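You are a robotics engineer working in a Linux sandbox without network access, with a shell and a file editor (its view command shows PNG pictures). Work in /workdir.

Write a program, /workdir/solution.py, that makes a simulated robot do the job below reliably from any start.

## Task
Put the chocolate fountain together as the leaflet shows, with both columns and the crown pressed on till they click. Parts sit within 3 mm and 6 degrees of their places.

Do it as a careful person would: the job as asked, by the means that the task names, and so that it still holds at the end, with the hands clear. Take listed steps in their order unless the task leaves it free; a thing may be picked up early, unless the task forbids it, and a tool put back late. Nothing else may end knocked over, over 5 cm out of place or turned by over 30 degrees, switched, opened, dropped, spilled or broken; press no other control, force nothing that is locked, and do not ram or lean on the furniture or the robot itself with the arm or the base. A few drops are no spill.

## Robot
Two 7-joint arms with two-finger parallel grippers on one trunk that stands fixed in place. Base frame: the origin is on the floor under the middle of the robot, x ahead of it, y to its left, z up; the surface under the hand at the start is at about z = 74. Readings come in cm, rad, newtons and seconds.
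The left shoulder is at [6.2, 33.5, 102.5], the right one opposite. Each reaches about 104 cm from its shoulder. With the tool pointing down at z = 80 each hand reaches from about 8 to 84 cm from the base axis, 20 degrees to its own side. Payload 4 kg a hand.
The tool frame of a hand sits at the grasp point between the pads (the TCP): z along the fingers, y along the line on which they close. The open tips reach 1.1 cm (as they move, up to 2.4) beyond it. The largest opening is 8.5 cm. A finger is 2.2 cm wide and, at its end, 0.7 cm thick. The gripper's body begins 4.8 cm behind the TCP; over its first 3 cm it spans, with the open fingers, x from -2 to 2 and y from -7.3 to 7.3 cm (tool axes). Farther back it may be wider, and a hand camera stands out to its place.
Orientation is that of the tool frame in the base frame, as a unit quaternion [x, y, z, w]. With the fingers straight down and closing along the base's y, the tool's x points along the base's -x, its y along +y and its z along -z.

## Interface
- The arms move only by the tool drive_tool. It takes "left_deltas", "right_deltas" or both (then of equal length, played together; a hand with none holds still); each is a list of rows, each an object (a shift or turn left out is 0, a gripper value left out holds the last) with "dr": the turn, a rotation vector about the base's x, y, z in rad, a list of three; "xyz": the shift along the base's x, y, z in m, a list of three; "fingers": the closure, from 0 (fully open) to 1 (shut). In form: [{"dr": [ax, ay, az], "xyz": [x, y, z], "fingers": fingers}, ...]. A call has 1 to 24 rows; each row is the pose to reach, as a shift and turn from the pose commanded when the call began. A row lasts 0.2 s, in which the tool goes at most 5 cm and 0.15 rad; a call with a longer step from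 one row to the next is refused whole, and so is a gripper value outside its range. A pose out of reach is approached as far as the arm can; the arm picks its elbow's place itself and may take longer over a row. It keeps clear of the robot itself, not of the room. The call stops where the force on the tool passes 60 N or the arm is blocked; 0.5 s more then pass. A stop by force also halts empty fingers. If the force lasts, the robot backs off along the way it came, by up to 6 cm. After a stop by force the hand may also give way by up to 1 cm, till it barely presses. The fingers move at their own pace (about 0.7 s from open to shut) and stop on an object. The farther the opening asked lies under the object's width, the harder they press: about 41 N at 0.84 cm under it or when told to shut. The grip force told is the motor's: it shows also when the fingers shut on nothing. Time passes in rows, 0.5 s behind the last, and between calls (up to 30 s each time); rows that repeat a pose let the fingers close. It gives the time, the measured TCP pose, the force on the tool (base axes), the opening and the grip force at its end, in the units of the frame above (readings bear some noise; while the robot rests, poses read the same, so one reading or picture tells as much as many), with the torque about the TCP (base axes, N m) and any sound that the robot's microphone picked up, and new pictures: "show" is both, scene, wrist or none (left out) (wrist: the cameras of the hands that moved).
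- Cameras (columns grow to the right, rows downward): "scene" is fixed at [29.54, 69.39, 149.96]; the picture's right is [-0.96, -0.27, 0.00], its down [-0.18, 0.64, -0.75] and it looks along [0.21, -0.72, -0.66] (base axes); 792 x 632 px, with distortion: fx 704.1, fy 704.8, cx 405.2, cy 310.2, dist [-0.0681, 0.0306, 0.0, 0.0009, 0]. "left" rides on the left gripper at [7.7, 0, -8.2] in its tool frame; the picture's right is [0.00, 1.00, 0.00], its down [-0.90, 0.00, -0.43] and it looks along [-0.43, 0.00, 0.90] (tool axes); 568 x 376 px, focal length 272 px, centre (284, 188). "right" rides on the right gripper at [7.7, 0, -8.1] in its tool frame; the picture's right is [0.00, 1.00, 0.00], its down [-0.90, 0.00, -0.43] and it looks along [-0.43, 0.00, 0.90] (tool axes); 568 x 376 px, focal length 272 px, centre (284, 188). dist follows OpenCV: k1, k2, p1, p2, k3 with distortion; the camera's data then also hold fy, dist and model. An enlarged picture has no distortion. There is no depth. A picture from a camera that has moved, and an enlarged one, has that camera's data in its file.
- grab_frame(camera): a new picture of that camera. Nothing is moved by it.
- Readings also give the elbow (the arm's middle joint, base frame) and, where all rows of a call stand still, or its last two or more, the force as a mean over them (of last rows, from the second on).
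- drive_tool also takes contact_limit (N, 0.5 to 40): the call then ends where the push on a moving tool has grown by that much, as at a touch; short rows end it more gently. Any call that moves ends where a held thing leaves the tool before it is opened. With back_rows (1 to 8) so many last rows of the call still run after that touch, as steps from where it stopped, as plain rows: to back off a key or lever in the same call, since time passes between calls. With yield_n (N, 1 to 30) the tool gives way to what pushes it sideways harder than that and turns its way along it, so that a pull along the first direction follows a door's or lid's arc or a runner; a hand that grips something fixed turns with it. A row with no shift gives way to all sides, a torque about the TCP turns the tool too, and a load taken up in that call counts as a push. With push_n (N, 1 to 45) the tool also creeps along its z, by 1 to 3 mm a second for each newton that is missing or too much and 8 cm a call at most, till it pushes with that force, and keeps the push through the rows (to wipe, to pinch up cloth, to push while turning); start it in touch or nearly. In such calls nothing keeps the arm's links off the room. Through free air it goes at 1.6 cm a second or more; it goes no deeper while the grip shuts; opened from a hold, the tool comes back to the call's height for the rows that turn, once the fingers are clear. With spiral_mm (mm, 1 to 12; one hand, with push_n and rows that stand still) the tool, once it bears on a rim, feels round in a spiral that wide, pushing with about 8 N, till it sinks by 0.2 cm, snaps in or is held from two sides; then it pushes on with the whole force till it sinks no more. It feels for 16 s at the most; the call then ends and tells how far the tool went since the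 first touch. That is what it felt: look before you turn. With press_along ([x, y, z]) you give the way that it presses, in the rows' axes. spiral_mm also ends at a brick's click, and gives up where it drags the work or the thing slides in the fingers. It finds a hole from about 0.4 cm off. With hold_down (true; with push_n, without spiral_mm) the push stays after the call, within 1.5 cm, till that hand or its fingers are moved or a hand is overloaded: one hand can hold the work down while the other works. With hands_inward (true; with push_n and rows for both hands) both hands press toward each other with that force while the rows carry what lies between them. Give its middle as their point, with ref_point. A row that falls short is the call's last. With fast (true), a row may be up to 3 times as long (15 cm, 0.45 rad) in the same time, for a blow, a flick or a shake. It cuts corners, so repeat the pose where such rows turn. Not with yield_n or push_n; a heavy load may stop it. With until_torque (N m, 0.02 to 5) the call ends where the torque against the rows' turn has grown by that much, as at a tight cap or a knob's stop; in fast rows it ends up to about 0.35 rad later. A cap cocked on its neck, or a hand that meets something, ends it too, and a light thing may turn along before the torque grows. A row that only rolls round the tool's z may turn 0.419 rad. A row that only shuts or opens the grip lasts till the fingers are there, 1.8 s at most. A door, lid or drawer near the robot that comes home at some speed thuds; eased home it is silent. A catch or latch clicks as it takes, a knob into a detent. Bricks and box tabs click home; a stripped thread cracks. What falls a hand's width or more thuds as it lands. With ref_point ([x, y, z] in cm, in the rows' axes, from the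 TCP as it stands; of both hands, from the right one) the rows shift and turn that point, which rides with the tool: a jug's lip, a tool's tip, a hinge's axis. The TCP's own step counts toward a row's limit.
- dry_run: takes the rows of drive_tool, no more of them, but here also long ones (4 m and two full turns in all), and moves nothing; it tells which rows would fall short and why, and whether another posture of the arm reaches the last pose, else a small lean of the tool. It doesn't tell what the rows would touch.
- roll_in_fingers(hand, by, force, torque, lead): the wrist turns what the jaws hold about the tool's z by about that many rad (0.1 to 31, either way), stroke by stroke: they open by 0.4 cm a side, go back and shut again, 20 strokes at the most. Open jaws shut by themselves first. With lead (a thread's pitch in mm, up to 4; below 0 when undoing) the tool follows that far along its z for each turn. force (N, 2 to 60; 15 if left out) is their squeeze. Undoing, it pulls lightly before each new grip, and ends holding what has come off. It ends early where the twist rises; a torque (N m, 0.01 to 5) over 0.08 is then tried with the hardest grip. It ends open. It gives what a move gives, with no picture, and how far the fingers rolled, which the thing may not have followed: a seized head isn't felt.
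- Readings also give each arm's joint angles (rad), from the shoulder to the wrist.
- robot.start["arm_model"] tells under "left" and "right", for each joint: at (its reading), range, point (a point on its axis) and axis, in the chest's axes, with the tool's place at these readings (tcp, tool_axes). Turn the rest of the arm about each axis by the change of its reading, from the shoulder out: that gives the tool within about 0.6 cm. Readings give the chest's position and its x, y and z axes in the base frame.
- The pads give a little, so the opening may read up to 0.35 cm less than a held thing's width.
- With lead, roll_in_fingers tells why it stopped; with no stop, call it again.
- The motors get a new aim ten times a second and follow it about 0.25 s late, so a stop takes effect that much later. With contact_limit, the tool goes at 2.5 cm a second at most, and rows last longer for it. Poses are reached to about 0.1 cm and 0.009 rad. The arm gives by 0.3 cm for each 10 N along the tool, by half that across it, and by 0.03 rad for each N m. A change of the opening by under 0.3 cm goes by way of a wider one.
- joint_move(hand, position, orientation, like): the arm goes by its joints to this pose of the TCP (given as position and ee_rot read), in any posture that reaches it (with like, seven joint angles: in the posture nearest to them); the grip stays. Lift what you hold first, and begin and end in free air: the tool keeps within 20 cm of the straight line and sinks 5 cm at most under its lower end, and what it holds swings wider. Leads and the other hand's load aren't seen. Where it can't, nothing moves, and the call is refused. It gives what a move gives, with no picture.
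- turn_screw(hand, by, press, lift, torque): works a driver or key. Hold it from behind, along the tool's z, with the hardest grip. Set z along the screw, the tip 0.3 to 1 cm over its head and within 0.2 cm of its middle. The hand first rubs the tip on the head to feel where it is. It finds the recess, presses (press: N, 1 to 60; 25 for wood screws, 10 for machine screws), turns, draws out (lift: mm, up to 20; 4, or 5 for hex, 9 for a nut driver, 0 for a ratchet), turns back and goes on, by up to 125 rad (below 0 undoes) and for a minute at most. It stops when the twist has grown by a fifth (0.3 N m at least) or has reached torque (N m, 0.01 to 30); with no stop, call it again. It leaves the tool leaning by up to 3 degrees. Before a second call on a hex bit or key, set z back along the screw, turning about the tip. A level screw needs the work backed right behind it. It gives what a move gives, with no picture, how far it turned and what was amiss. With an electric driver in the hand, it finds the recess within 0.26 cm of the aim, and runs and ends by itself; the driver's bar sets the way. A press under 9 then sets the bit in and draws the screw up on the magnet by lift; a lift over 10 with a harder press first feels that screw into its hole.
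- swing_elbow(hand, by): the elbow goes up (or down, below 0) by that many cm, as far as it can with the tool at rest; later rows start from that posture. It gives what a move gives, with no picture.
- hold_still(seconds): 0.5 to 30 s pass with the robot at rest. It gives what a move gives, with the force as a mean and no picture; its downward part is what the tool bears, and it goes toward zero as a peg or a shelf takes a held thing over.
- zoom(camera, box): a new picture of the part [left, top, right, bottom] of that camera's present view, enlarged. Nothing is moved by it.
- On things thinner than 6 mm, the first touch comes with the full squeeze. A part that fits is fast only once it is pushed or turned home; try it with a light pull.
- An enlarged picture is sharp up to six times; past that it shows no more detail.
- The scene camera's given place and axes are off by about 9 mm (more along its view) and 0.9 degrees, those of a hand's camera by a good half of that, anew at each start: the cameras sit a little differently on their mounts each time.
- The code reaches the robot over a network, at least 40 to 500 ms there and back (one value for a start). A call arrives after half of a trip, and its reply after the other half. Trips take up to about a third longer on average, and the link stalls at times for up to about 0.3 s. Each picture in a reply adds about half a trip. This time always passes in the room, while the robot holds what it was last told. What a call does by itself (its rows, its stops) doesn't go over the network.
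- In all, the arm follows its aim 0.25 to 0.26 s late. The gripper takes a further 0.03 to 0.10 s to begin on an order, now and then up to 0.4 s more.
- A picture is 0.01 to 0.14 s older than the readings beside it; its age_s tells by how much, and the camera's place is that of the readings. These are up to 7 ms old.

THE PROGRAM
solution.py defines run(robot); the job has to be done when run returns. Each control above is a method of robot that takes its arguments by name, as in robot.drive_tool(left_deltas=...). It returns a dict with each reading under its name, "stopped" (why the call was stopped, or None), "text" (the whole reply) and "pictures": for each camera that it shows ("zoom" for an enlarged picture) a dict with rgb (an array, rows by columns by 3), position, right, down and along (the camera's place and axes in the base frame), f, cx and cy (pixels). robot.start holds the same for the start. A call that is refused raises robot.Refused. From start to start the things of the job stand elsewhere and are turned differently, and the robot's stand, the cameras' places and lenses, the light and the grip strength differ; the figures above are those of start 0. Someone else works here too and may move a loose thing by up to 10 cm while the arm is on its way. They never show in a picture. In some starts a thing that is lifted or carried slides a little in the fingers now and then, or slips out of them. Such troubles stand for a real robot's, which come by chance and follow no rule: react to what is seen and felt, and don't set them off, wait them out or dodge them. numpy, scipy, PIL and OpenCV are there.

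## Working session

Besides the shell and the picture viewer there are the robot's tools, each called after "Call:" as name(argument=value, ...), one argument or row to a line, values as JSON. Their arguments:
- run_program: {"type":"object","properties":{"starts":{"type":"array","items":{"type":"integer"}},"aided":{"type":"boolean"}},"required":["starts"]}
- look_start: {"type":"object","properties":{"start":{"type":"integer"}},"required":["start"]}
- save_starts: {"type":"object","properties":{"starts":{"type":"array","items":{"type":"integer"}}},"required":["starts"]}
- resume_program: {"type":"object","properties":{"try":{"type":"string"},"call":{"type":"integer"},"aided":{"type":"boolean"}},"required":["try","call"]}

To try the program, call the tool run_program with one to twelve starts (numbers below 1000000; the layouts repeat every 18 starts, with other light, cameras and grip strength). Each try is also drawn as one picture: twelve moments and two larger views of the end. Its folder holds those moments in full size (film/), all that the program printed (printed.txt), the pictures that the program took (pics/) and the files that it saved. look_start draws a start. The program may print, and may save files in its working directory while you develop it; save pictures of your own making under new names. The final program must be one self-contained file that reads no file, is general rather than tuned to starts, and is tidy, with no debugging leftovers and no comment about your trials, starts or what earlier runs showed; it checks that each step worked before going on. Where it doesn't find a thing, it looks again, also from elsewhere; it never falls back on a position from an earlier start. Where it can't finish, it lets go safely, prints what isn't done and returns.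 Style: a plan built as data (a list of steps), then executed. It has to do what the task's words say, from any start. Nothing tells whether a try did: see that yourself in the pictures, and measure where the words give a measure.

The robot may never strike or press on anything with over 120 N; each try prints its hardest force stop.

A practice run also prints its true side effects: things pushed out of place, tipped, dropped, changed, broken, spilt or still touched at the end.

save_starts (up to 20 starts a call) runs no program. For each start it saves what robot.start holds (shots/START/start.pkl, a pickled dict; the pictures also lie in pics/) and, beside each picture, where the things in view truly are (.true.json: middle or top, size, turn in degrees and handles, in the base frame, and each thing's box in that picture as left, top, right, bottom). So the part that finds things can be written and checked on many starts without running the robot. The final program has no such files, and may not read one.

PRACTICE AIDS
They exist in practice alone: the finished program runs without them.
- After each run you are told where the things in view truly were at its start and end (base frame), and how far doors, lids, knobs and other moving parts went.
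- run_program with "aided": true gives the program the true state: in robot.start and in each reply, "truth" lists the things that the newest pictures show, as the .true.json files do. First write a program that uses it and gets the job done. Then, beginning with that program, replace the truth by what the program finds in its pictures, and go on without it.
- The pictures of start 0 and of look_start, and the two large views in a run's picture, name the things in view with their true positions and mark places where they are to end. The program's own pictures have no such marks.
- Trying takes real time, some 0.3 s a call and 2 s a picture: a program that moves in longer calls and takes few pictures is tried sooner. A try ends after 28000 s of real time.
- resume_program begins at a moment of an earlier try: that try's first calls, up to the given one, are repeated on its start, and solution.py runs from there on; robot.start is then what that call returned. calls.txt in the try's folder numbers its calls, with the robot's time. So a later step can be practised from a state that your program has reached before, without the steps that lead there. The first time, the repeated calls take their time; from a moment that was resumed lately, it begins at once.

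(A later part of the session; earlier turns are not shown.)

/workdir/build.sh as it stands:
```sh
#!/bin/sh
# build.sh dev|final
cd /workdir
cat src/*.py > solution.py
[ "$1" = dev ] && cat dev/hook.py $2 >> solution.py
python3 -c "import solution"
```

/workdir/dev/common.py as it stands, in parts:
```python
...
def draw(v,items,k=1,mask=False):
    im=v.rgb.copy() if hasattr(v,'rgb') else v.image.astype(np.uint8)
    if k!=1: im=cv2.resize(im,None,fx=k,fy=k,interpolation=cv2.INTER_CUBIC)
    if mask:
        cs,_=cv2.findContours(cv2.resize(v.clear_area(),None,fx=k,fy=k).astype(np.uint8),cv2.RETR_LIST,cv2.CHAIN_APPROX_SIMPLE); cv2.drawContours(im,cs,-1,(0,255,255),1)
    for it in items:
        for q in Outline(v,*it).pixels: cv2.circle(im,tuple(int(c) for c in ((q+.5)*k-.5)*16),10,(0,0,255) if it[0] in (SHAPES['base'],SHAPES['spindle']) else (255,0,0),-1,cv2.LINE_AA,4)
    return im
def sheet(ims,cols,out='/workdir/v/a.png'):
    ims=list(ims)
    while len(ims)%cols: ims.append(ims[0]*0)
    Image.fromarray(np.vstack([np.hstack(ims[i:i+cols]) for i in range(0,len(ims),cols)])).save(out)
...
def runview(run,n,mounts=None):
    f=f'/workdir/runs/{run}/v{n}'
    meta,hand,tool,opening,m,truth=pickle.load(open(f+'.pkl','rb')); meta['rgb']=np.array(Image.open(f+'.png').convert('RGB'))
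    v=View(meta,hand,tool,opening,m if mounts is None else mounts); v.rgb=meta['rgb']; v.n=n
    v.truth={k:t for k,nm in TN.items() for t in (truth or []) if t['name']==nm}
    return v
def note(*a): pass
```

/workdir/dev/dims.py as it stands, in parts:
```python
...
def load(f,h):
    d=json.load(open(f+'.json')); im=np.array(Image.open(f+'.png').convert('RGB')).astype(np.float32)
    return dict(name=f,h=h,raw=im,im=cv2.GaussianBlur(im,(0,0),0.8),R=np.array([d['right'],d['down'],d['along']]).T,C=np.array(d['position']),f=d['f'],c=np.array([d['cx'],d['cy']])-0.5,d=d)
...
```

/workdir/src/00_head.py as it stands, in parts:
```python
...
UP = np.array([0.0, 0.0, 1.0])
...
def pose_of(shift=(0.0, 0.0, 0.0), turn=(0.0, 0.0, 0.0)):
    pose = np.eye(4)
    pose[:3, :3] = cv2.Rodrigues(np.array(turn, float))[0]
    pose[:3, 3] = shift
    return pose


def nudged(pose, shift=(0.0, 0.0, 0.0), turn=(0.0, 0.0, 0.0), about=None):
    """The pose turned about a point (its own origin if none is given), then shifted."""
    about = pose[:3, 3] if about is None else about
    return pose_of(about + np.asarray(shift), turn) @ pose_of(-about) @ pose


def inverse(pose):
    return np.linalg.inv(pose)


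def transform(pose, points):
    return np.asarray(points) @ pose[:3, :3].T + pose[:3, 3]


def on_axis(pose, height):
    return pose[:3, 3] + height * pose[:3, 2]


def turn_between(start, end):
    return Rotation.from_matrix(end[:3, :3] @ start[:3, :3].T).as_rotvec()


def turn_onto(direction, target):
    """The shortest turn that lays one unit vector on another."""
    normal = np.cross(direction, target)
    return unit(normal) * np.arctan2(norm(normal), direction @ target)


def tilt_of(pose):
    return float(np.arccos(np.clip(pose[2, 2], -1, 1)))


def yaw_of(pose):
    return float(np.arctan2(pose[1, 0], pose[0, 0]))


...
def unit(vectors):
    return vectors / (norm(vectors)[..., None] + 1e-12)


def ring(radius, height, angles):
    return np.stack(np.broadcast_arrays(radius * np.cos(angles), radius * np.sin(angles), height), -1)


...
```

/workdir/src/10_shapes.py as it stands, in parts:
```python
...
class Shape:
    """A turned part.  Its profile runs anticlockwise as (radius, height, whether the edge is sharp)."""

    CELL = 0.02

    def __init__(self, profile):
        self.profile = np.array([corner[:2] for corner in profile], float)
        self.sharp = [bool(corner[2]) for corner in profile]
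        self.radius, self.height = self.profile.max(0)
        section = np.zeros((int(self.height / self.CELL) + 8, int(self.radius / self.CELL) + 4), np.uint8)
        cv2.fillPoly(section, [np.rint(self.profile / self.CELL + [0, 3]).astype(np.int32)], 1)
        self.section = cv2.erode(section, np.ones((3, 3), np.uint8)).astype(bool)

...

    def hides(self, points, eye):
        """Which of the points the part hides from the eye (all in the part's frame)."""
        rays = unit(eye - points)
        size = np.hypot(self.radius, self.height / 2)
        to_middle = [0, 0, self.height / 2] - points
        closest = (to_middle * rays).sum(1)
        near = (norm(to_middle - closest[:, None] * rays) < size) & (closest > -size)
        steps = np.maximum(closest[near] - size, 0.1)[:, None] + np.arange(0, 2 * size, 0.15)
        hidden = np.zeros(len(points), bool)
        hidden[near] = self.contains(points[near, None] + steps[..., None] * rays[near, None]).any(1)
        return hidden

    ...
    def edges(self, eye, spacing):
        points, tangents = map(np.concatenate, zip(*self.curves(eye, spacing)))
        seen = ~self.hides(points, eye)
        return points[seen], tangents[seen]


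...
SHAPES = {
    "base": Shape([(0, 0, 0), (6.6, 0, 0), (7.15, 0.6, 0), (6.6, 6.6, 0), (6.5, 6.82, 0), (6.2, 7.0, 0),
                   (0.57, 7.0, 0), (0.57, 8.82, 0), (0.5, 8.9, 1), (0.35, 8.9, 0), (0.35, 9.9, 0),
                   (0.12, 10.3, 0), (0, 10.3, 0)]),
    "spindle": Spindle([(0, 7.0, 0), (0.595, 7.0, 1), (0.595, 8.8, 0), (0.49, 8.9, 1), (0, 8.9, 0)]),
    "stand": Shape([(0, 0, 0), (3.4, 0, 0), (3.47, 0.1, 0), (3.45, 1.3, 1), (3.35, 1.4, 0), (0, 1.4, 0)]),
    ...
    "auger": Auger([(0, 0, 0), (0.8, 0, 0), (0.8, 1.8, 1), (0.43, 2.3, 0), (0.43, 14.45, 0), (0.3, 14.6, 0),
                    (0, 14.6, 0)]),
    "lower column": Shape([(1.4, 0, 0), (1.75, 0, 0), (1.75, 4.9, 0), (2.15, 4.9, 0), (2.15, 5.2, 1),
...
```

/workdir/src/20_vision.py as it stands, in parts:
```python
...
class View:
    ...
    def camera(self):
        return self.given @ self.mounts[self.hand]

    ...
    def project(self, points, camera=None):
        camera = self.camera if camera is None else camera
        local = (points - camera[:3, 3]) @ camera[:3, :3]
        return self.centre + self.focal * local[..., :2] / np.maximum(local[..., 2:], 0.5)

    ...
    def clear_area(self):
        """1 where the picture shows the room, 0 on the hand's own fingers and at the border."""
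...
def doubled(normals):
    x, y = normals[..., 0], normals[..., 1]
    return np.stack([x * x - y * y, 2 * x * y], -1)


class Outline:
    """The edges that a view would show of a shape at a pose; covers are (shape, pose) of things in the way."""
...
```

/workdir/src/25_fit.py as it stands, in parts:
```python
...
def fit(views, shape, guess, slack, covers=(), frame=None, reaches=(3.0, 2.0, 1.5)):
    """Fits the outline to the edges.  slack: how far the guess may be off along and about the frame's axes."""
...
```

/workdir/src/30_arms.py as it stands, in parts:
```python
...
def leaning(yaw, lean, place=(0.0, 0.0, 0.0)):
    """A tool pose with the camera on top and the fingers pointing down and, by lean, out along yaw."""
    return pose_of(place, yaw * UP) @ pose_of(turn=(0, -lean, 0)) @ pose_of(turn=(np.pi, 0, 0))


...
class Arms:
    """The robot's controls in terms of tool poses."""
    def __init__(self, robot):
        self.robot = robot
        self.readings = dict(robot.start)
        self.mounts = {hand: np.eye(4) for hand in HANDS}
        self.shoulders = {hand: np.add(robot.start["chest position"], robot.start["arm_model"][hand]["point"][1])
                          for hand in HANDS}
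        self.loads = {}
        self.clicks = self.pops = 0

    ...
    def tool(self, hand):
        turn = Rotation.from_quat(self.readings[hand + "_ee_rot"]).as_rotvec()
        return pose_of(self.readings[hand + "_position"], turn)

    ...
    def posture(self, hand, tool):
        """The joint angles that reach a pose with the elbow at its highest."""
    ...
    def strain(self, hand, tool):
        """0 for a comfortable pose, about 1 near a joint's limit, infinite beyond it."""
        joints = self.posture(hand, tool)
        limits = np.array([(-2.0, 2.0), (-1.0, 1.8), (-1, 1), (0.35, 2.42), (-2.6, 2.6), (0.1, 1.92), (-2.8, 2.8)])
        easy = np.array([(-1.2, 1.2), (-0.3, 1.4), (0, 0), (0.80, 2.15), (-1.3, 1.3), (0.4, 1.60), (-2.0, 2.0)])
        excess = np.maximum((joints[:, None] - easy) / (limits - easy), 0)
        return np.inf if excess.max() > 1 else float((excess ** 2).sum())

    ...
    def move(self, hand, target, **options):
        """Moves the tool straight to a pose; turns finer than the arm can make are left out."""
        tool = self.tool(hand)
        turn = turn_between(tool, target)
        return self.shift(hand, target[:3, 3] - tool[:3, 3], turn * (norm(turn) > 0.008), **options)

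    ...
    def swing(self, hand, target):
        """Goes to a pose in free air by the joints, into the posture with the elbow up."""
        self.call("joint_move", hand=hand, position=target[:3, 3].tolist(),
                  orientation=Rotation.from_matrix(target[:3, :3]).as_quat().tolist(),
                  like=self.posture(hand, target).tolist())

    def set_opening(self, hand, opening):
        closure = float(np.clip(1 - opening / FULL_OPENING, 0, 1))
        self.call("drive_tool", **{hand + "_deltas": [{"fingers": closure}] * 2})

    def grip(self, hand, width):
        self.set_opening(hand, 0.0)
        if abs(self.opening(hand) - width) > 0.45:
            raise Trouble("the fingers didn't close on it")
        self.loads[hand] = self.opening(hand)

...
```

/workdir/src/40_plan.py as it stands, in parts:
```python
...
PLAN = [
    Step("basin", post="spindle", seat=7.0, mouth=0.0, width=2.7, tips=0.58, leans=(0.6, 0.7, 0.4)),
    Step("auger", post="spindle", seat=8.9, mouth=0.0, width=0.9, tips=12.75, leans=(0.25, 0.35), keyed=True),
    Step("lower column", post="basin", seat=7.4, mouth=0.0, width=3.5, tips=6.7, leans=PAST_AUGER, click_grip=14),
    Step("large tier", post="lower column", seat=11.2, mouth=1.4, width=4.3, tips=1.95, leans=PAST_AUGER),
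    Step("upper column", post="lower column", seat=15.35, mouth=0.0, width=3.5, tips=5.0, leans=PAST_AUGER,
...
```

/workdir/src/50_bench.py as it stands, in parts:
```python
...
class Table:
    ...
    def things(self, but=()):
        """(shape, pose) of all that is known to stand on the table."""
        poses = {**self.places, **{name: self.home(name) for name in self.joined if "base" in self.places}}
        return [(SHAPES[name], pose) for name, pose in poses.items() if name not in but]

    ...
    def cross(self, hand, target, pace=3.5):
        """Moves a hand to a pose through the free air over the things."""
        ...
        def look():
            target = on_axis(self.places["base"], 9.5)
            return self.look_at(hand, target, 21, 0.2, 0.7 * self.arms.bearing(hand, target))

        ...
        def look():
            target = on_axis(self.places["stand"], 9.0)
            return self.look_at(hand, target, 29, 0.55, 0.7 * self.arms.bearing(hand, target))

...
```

View /workdir/v/a.png

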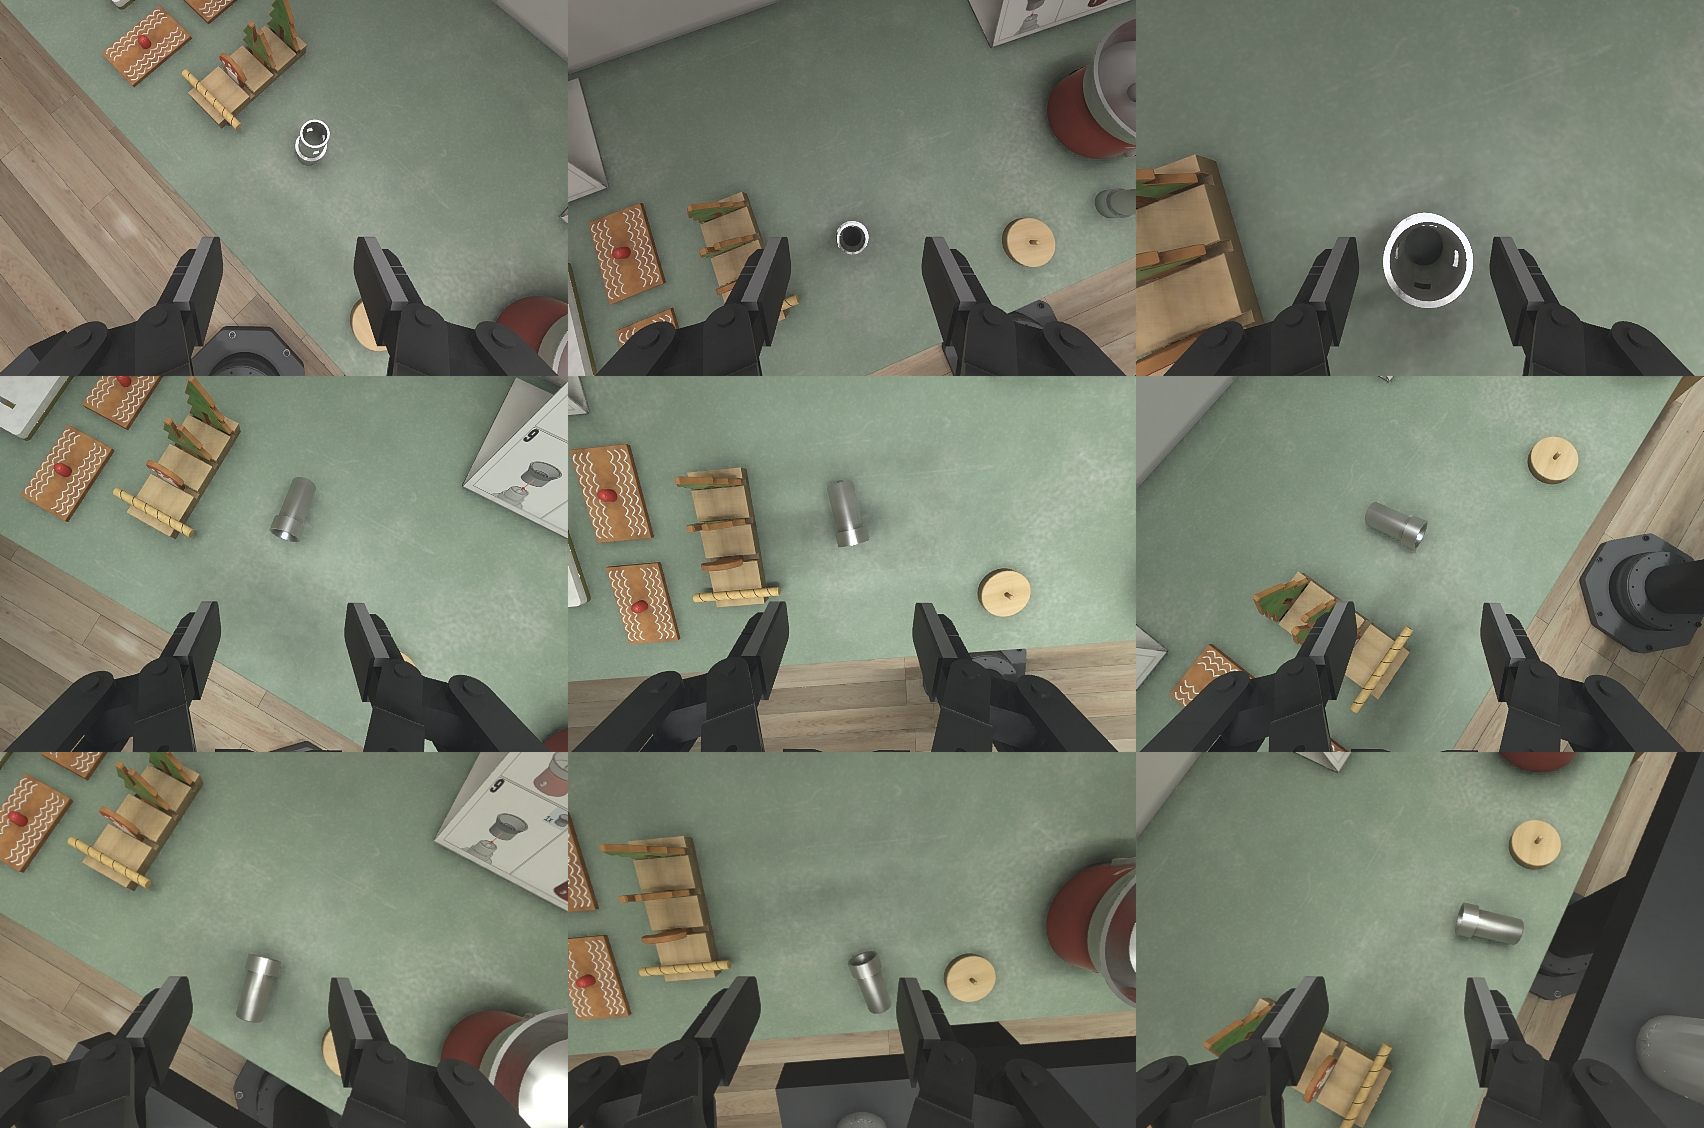

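```bash
cd /workdir && cp -r src src_v1 && python3 - <<'E'
import pickle,glob,numpy as np
s=pickle.load(open(sorted(glob.glob('shots/*/start.pkl'))[0],'rb'))
print(np.round(s['arm_model']['left']['range'],2).tolist())
s=open('src/00_head.py').read()
s=s.replace('''def tilt_of(pose):''','''def between(start, end, share):
    return nudged(start, share * (end - start)[:3, 3], share * turn_between(start, end))


def spun(pose, angle):
    """The pose turned about its own z."""
    return pose @ pose_of(turn=angle * UP)


def raised(pose, height):
    """The pose, lifted to a height if it lies under that."""
    return nudged(pose, max(height - pose[2, 3], 0) * UP)


def tilt_of(pose):''')
open('src/00_head.py','w').write(s)

s=open('src/10_shapes.py').read()
a=s.index("    CELL = 0.02"); b=s.index("    def hides(")
s=s[:a]+'''    CELL, MARGIN = 0.02, 8.0

    def __init__(self, profile, hull=None):
        self.profile = np.array([corner[:2] for corner in profile], float)
        self.sharp = [bool(corner[2]) for corner in profile]
        self.hull = self.profile if hull is None else np.array(hull, float)
        self.radius, self.height = self.hull.max(0)
        self.surface = ring(*self.hull.T[..., None], np.arange(24) * np.pi / 12).reshape(-1, 3)
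        self.inside = cv2.erode(self._section(self.profile), np.ones((3, 3), np.uint8)).astype(bool)
        self.distances = cv2.distanceTransform(1 - self._section(self.hull), cv2.DIST_L2, 5) * self.CELL

    def _section(self, profile):
        section = np.zeros(self._cell(self.height + self.MARGIN, self.radius + self.MARGIN), np.uint8)
        return cv2.fillPoly(section, [np.c_[self._cell(profile[:, 1], profile[:, 0])[::-1]]], 1)

    def _cell(self, height, radius):
        return np.int32((height + self.MARGIN) / self.CELL + 0.5), np.int32(radius / self.CELL + 0.5)

    def _look_up(self, section, points):
        row, column = self._cell(points[..., 2], np.hypot(points[..., 0], points[..., 1]))
        return section[np.clip(row, 0, len(section) - 1), np.minimum(column, section.shape[1] - 1)]

    def contains(self, points):
        return self._look_up(self.inside, points)

    def distance(self, points):
        """How far points in the part's frame lie from it, up to MARGIN."""
        return self._look_up(self.distances, points)

    def middle(self, pose):
        return on_axis(pose, self.height / 2)

    def placed(self, middle, axis):
        return pose_of(middle, turn_onto(UP, axis)) @ pose_of(-self.height / 2 * UP)

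    def resting_height(self, tilts):
        """The height of its middle over a level surface that it touches."""
        radii, heights = self.hull.T[..., None]
        return (radii * np.sin(tilts) + (self.height / 2 - heights) * np.cos(tilts)).max(0)

'''+s[b:]
s=s.replace('''    def __init__(self, profile):
        super().__init__(profile)
        self.radius = self.FLIGHT_RADIUS

''','').replace('''    def __init__(self, profile):
        super().__init__(profile)
        self.height = self.LEVELS[-1][1]

''','')
s=s.replace("(0.49, 8.9, 1), (0, 8.9, 0)]),","(0.49, 8.9, 1), (0, 8.9, 0)],\n                       hull=[(0, 7.0), (0.595, 7.0), (0.595, 8.9), (0.2, 10.3), (0, 10.3)]),")
s=s.replace("""                    (0, 14.6, 0)]),""","""                    (0, 14.6, 0)],
                   hull=[(0, 0), (0.8, 0), (0.8, 2.4), (1.15, 3.1), (1.15, 12.0), (0.43, 12.8), (0.43, 14.6), (0, 14.6)]),""")
open('src/10_shapes.py','w').write(s)
E
cat > src/27_hunt.py <<'E'

class EdgeMap:
    """How near each pixel of a view lies to an edge of each direction that the known things don't account for."""

    BINS = 8

    def __init__(self, view, known):
        self.view, self.clear = view, view.clear_area()
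        unexplained = self.clear.copy()
        for shape, pose in known:
            for pixel in Outline(view, shape, pose, known).pixels:
                cv2.circle(unexplained, np.rint(pixel).astype(int).tolist(), 2, 0, -1)
        normals = doubled(ring(1.0, 0.0, np.arange(self.BINS) * np.pi / self.BINS))
        self.distances = [cv2.distanceTransform(np.uint8(unexplained * (view.directions @ normal) < 0.4), cv2.DIST_L2, 3)
                          for normal in normals]

    def scores(self, templates, middles, axes, reach):
        """For each pose, how much nearer than by chance the template's points lie to edges; reach is in pixels."""
        nearness = [np.maximum(1 - distance / reach, 0) for distance in self.distances]
        merit = np.array([self.clear * (near - 0.7 * cv2.blur(near, (41, 41)) - 0.15) for near in nearness])
        rays = unit(self.view.camera[:3, 3] - middles)
        facing = np.clip((rays * axes).sum(1), -1, 1)
        lengthwise = unit(axes - facing[:, None] * rays)
        centre, along, across = (np.float32(self.view.project(middles + offset))[:, :, None]
                                 for offset in (0, lengthwise, np.cross(lengthwise, rays)))
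        along, across = along - centre, across - centre
        u, v, angle = templates[:, np.rint(np.arccos(facing) / np.pi * (templates.shape[1] - 1)).astype(int)]
        column, row = (np.clip(centre[:, i] + u * along[:, i] + v * across[:, i] + 0.5, 0, size - 1).astype(np.int32)
                       for i, size in enumerate(self.view.size.tolist()))
        bins = np.rint((angle + np.arctan2(along[:, 1], along[:, 0])) * (self.BINS / np.pi)).astype(np.int32)
        return merit[bins % self.BINS, row, column].mean(1)


def templates_of(shape, distance=36.0, count=72):
    """The outline as seen from 0 to 180 degrees off the axis: its points along and across that, and their normals."""
    templates = []
    for slant in np.linspace(0.02, np.pi - 0.02, 37):
        axes = pose_of(turn=(0, slant, 0))[:3, :3] * [-1, 1, 1]
        points, tangents = shape.edges(shape.height / 2 * UP + distance * axes[:, 2], 0.2)
        chosen = np.linspace(0, len(points) - 1, count).astype(int)
        local = (np.array([points, points + 0.01 * tangents])[:, chosen] - shape.height / 2 * UP) @ axes
        flat, onward = local[..., :2] / (1 - local[..., 2:] / distance)
        templates.append([*flat.T, np.arctan2(*(onward - flat).T[::-1]) + np.pi / 2])
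    return np.float32(templates).transpose(1, 0, 2)


def scatter(shape, centre, level, known, dice, count=80000):
    """Middles and axes of poses in which a part may have come to rest: on the table, or on the known things."""
    angles = np.linspace(0, np.pi, 181)
    heights = np.pad(shape.resting_height(angles), 1, constant_values=np.inf)
    stable = angles[(heights[1:-1] < heights[:-2]) & (heights[1:-1] < heights[2:])]
    odds = np.sin(stable) + 0.15
    tilts = np.r_[dice.choice(stable, count, p=odds / odds.sum()), np.abs(dice.normal(0, 1.2, count))]
    supports = np.vstack([transform(pose, other.surface) for other, pose in known] + [[*centre, level]])
    middles = np.r_[np.c_[centre + dice.normal(0, 14, (count, 2)), np.full(count, level)],
                    dice.choice(supports, count) + dice.normal(0, 2, (count, 3))]
    middles[:, 2] += shape.resting_height(tilts) * np.repeat([1.0, 0.6], count)
    return middles, ring(np.sin(tilts), np.cos(tilts), dice.uniform(0, 2 * np.pi, 2 * count))


def hunt(edge_maps, shape, centre, level, known):
    """The likeliest poses of a part that may lie any way: the best of many are varied and sifted, ever more finely."""
    dice, templates = np.random.default_rng(0), templates_of(Shape(np.c_[shape.profile, shape.sharp]))
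    middles, axes = scatter(shape, centre, level, known, dice)
    for reach, keep in ((9, 4000), (7, 2500), (5, 1500), (4, 800), (3, 400), (2.5, 200), (2, 100), (2, 10)):
        order = np.argsort(-sum(edge_map.scores(templates, middles, axes, reach) for edge_map in edge_maps))
        niches = np.rint(np.c_[middles / 2.5, axes * 1.4][order])
        best = order[np.sort(np.unique(niches, axis=0, return_index=True)[1])[:keep]]
        survivors = middles[best], axes[best]
        noise = dice.normal(0, reach / 14, (2, 20000 // keep + 2, len(best), 3)) * dice.random((1, 1, len(best), 1))
        noise[:, 0] = 0
        middles = (survivors[0] + noise[0]).reshape(-1, 3)
        axes = unit(survivors[1] + noise[1] / max(shape.radius, shape.height / 2)).reshape(-1, 3)
        middles[:, 2] = np.maximum(middles[:, 2], level + shape.resting_height(np.arccos(axes[:, 2])))
    return [shape.placed(middle, axis) for middle, axis in zip(*survivors)]

E
cat > dev/t7.py <<'E'
exec(open('/workdir/dev/common.py').read())
import time
def known_of(views,but):
    T={}
    for v in views: T.update(v.truth)
    K=[]
    for k,t in T.items():
        if k in but or t['tilt']>5: continue
        c=np.array(t['centre'])
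        if k=='base' and 'basin' in T and T['basin']['centre'][2]>82 and 'basin' not in but: c[:2]=T['basin']['centre'][:2]
        K.append((SHAPES[k],pose_of([*c[:2],t['foot_top_z'][0]])))
    return K,T
def test(run,ns,name):
    views=[runview(run,n) for n in ns]; K,T=known_of(views,[name]); t=T[name]; sh=SHAPES[name]
    t0=time.time(); E=[EdgeMap(v,K) for v in views]; t1=time.time()
    P=hunt(E,sh,np.array(t['centre'][:2])+[8,-8],74.0,K); t2=time.time()
    S=[fit(views,sh,p,(0.4,0.4,0.4,0.1,0.1,0.1),K) for p in P]
    print(run,name,t['centre'],t['tilt'],'times',round(t1-t0,1),round(t2-t1,1),round(time.time()-t2,1))
    for i in np.argsort([-s.evidence for s in S])[:4]: s=S[i]; print('  ',i,sh.middle(P[i]).round(1),sh.middle(s.pose).round(1),round(np.degrees(tilt_of(s.pose))),s.matched,round(s.share,2))
    b=max(S,key=lambda s:s.evidence)
    return [draw(v,[(sh,b.pose,K)]) for v in views[:2]]+[np.dstack([np.uint8(255*(np.min(E[0].distances,0)==0))]*3)]
if __name__=='__main__':
    ims=test('023_start23',range(66,70),'upper column')+test('023_start31',range(77,81),'upper column')+test('023_start12',(42,43,44),'lower column')
    for nm in ('auger','crown','small tier'): ims+=test('023_start10',range(5,9) if nm=='auger' else range(9,13),nm)
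    sheet(ims[:12],3)
E
python3 dev/t7.py
```

```text
[[-3.05, 3.05], [-2.2, 2.2], [-3.05, 3.05], [0.03, 2.53], [-3.05, 3.05], [-2.04, 2.04], [-3.05, 3.05]]
023_start23 upper column [78.4, 48.1, 76.0] 94 times 0.2 2.5 0.4
   1 [78.6 48.1 76.3] [78.5 48.1 76. ] 94 266 0.71
   3 [78.8 48.1 76.3] [78.5 48.1 76.1] 94 264 0.72
   0 [78.6 48.1 76.2] [78.5 48.1 76. ] 94 265 0.71
   2 [78.8 48.1 76.1] [78.5 48.1 76. ] 94 264 0.71
023_start31 upper column [34.1, 29.4, 76.0] 94 times 0.1 2.4 0.4
   1 [34.2 29.5 76.3] [34.2 29.5 76.1] 94 259 0.7
   0 [34.1 29.4 76.2] [34.2 29.5 76.1] 94 257 0.69
   6 [40.9 52.9 76.5] [40.9 52.7 76.7] 89 143 0.32
   4 [41.2 54.7 76.2] [41.3 54.6 76.2] 99 170 0.33
023_start12 lower column [63.6, 38.6, 78.7] 180 times 0.1 2.5 0.4
   2 [63.6 38.7 78.8] [63.6 38.7 78.9] 1 312 0.59
   4 [63.6 38.8 79. ] [63.6 38.7 78.9] 0 303 0.57
   6 [63.8 38.7 78.9] [63.7 38.7 78.8] 1 286 0.54
   0 [63.6 38.7 79.1] [63.6 38.7 78.7] 180 163 0.71
023_start10 auger [44.6, 3.6, 82.7] 0 times 0.2 3.1 0.5
   0 [72.6 11.3 75.3] [72.6 11.5 75.3] 87 161 0.32
   1 [72.6 11.1 75.3] [72.6 11.5 75.3] 87 152 0.31
   3 [72.8  6.3 75.2] [73.   6.2 75. ] 91 129 0.29
   6 [72.7  0.4 75.5] [72.9  0.4 75.2] 93 102 0.27
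023_start10 crown [60.2, -40.0, 75.3] 0 times 0.2 2.7 0.4
   0 [ 60.  -40.   75.5] [ 60.1 -40.   75.3] 1 237 0.6
   6 [ 75.5 -14.6  78. ] [ 75.4 -14.6  78.1] 62 170 0.44
   1 [ 59.7 -39.2  76.3] [ 59.9 -39.5  75.9] 20 160 0.44
   3 [ 59.9 -39.4  76. ] [ 60.  -39.7  75.6] 24 153 0.42
023_start10 small tier [45.9, -21.6, 75.2] 0 times 0.1 2.6 0.4
   6 [ 46.2 -21.1  76.3] [ 46.  -21.3  75.8] 1 501 0.65
   8 [ 46.3 -21.1  76.4] [ 46.  -21.2  75.9] 1 475 0.61
   0 [ 45.8 -21.4  75.3] [ 45.8 -21.3  75.4] 1 458 0.6
   1 [ 45.7 -21.2  75.7] [ 45.8 -21.3  75.3] 1 452 0.59
```

View /workdir/v/a.png

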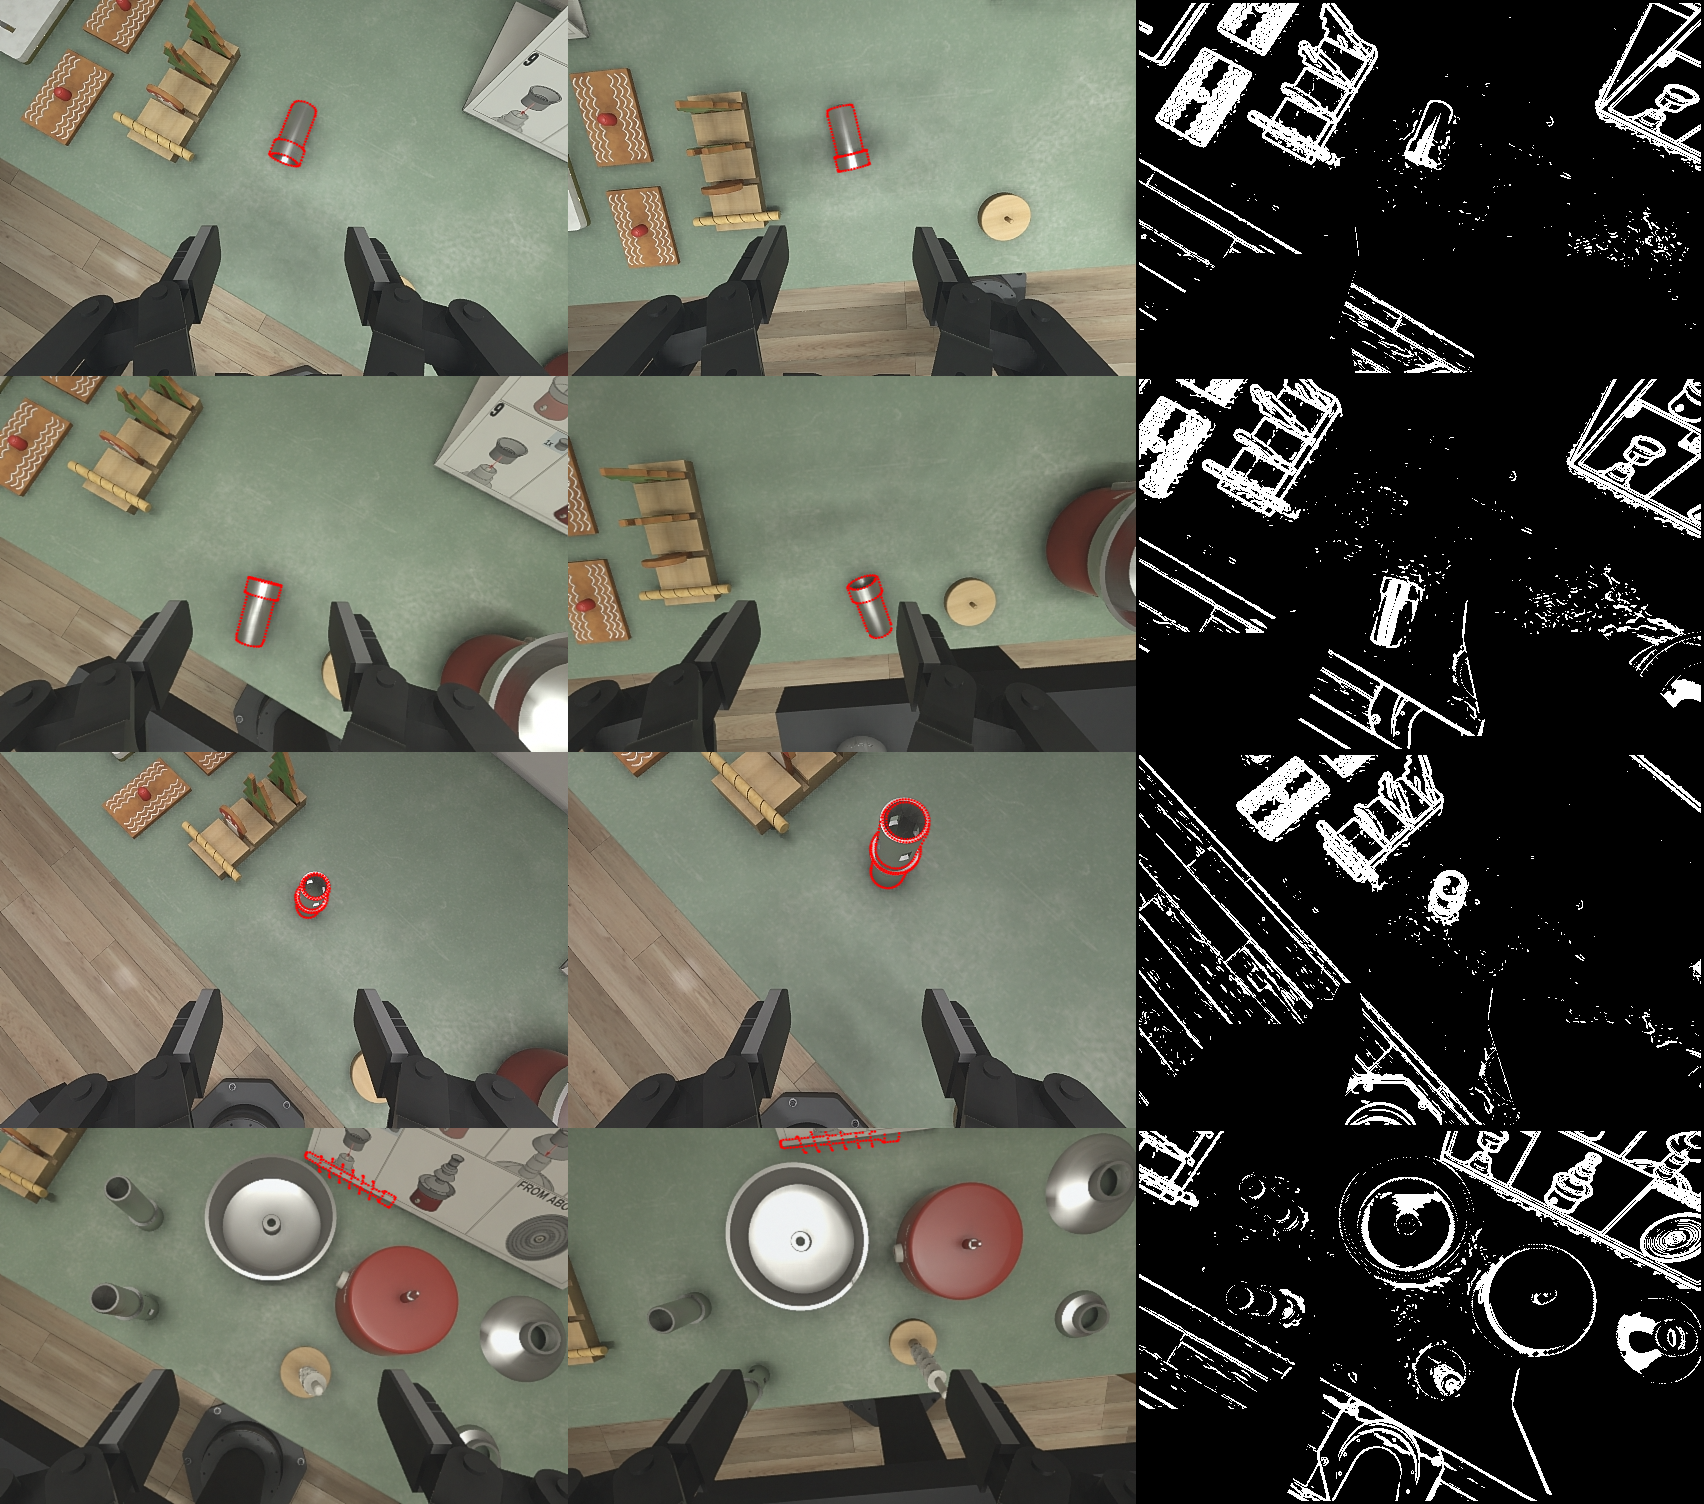

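```bash
cd /workdir && cat > dev/x1.py <<'E'

def run(robot):
    arms = Arms(robot)
    P = pose_of((52,0,112),(np.pi/2,0,0))
    crown = PLAN[7]
    def best(h, grip, spins):
        return min((P@pose_of(turn=s*UP)@grip for s in spins), key=lambda t: arms.strain(h,t))
    R = best('right', crown.grip(0.6), np.arange(0,6.28,0.1))
    gl = leaning(0,2.5,0.5*UP)@pose_of(-1.2*UP)
    s0 = yaw_of(inverse(P)@R)
    L = best('left', gl, [s0+np.pi/2, s0-np.pi/2])
    note('@', arms.strain('right',R), arms.strain('left',L), arms.posture('right',R), arms.posture('left',L))
    arms.swing('right', nudged(R,(0,-25,0))); arms.swing('left', nudged(L,(0,15,0)))
    arms.set_opening('left',4.3); arms.move('left',L)
    arms.move('right',R@pose_of(-7*UP))
    arms.move('right',R,pace=1,contact_limit=4)
    note('@', arms.tool('right'), R, arms.tool('left'), L)
    arms.look('right'); arms.look('left')
E
./build.sh dev dev/x1.py
```

```text
(no output)
```

Call:
run_program(
  starts=[0],
  aided=true,
)

```text
start 0: the program ran to its end; ended at 39 s after 8 calls; force stops 0; side effects: none; picture: runs/028_start0/film.png
truly, at the start (base frame, cm): fountain base middle [65.1, -10.8, 79.1], turned -45.0 degrees; fountain basin middle [65.7, 11.1, 76.0], turned -88.0 degrees; fountain auger middle [48.7, 4.1, 82.7], turned -102.0 degrees; large fountain tier middle [69.5, -32.5, 75.6], turned 89.0 degrees; middle fountain tier middle [54.4, -36.0, 76.0], turned -100.0 degrees; small fountain tier middle [47.7, -18.4, 75.2], turned -130.0 degrees; lower fountain column middle [45.9, 20.4, 78.7], turned -171.0 degrees; upper fountain column middle [52.4, 31.8, 77.9], turned -158.0 degrees; fountain crown middle [74.5, -45.0, 75.3], turned 79.0 degrees;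 peg stand middle [48.7, 4.1, 75.4], turned -102.0 degrees; fountain leaflet middle [88.6, -8.0, 87.3], turned -90.0 degrees
truly, at the end (base frame, cm): fountain base middle [65.1, -10.8, 79.1], turned -45.0 degrees; fountain basin middle [65.7, 11.1, 76.0], turned -88.0 degrees; fountain auger middle [48.7, 4.1, 82.7], turned -102.0 degrees; large fountain tier middle [69.5, -32.5, 75.6], turned 89.0 degrees; middle fountain tier middle [54.4, -36.0, 76.0], turned -100.0 degrees; small fountain tier middle [47.7, -18.4, 75.2], turned -130.0 degrees; lower fountain column middle [45.9, 20.4, 78.7], turned -171.0 degrees; upper fountain column middle [52.4, 31.8, 77.9], turned -158.0 degrees; fountain crown middle [74.5, -45.0, 75.3], turned 79.0 degrees; peg stand middle [48.7, 4.1, 75.4], turned -102.0 degrees
```

```bash
cd /workdir && cut -c1-260 runs/028*/log.txt
```

```text
@ 0.000 0.895 [ 0.08  0.6   0.    1.26 -1.    1.58 -1.72] [ 0.28  0.21  0.    2.22 -2.16  0.84 -2.5 ]
#1 joint r []  -> [ 52.19 -28.4  112.51]y-120.4t121.0 F [0.3 1.  0. ] w 8.510 g 0 q [-0.39  0.68 -0.03  1.1  -0.83  1.97 -1.51]
#2 joint l []  -> [ 51.32  15.43 112.27]y-140.8t103.9 F [ 0.2 -0.9 -0.7] w 8.520 g 0 q [-0.21  0.21  0.04  2.23 -1.68  1.18 -2.64]
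#3 drive l []  -> [ 51.31  15.43 112.3 ]y-140.9t103.9 F [-0.3 -0.3  0. ] w 4.340 g 0
#4 drive l [  0.03 -14.97  -0.01]  -> [ 51.35   0.43 112.3 ]y-140.8t103.9 F [ 0.  -0.7  0.8] w 4.340 g 0 q [ 0.13  0.22 -0.15  2.21 -2.15  0.81 -2.48]
#5 drive r [ 1.63 19.27  3.61]  -> [ 53.87  -9.05 115.73]y-120.2t121.0 F [-0.4 -0.3 -0.3] w 8.510 g 0 q [-0.08  0.61 -0.09  1.13 -0.93  1.71 -1.77]
#6 drive r [-1.65  5.69 -3.22] {contact_limit:4} -> [ 52.11  -3.35 112.81]y-120.3t121.0 F [ 0.1  0.1 -0.7] w 8.510 g 0
@ [ 52.11  -3.35 112.81]y-120.3t121.0 [ 52.22  -3.36 112.51]y-120.4t121.2 [ 51.31   0.42 112.31]y-140.8t103.9 [ 51.34   0.46 112.29]y-140.8t103.9
#7 grab v1
#8 grab v2
```

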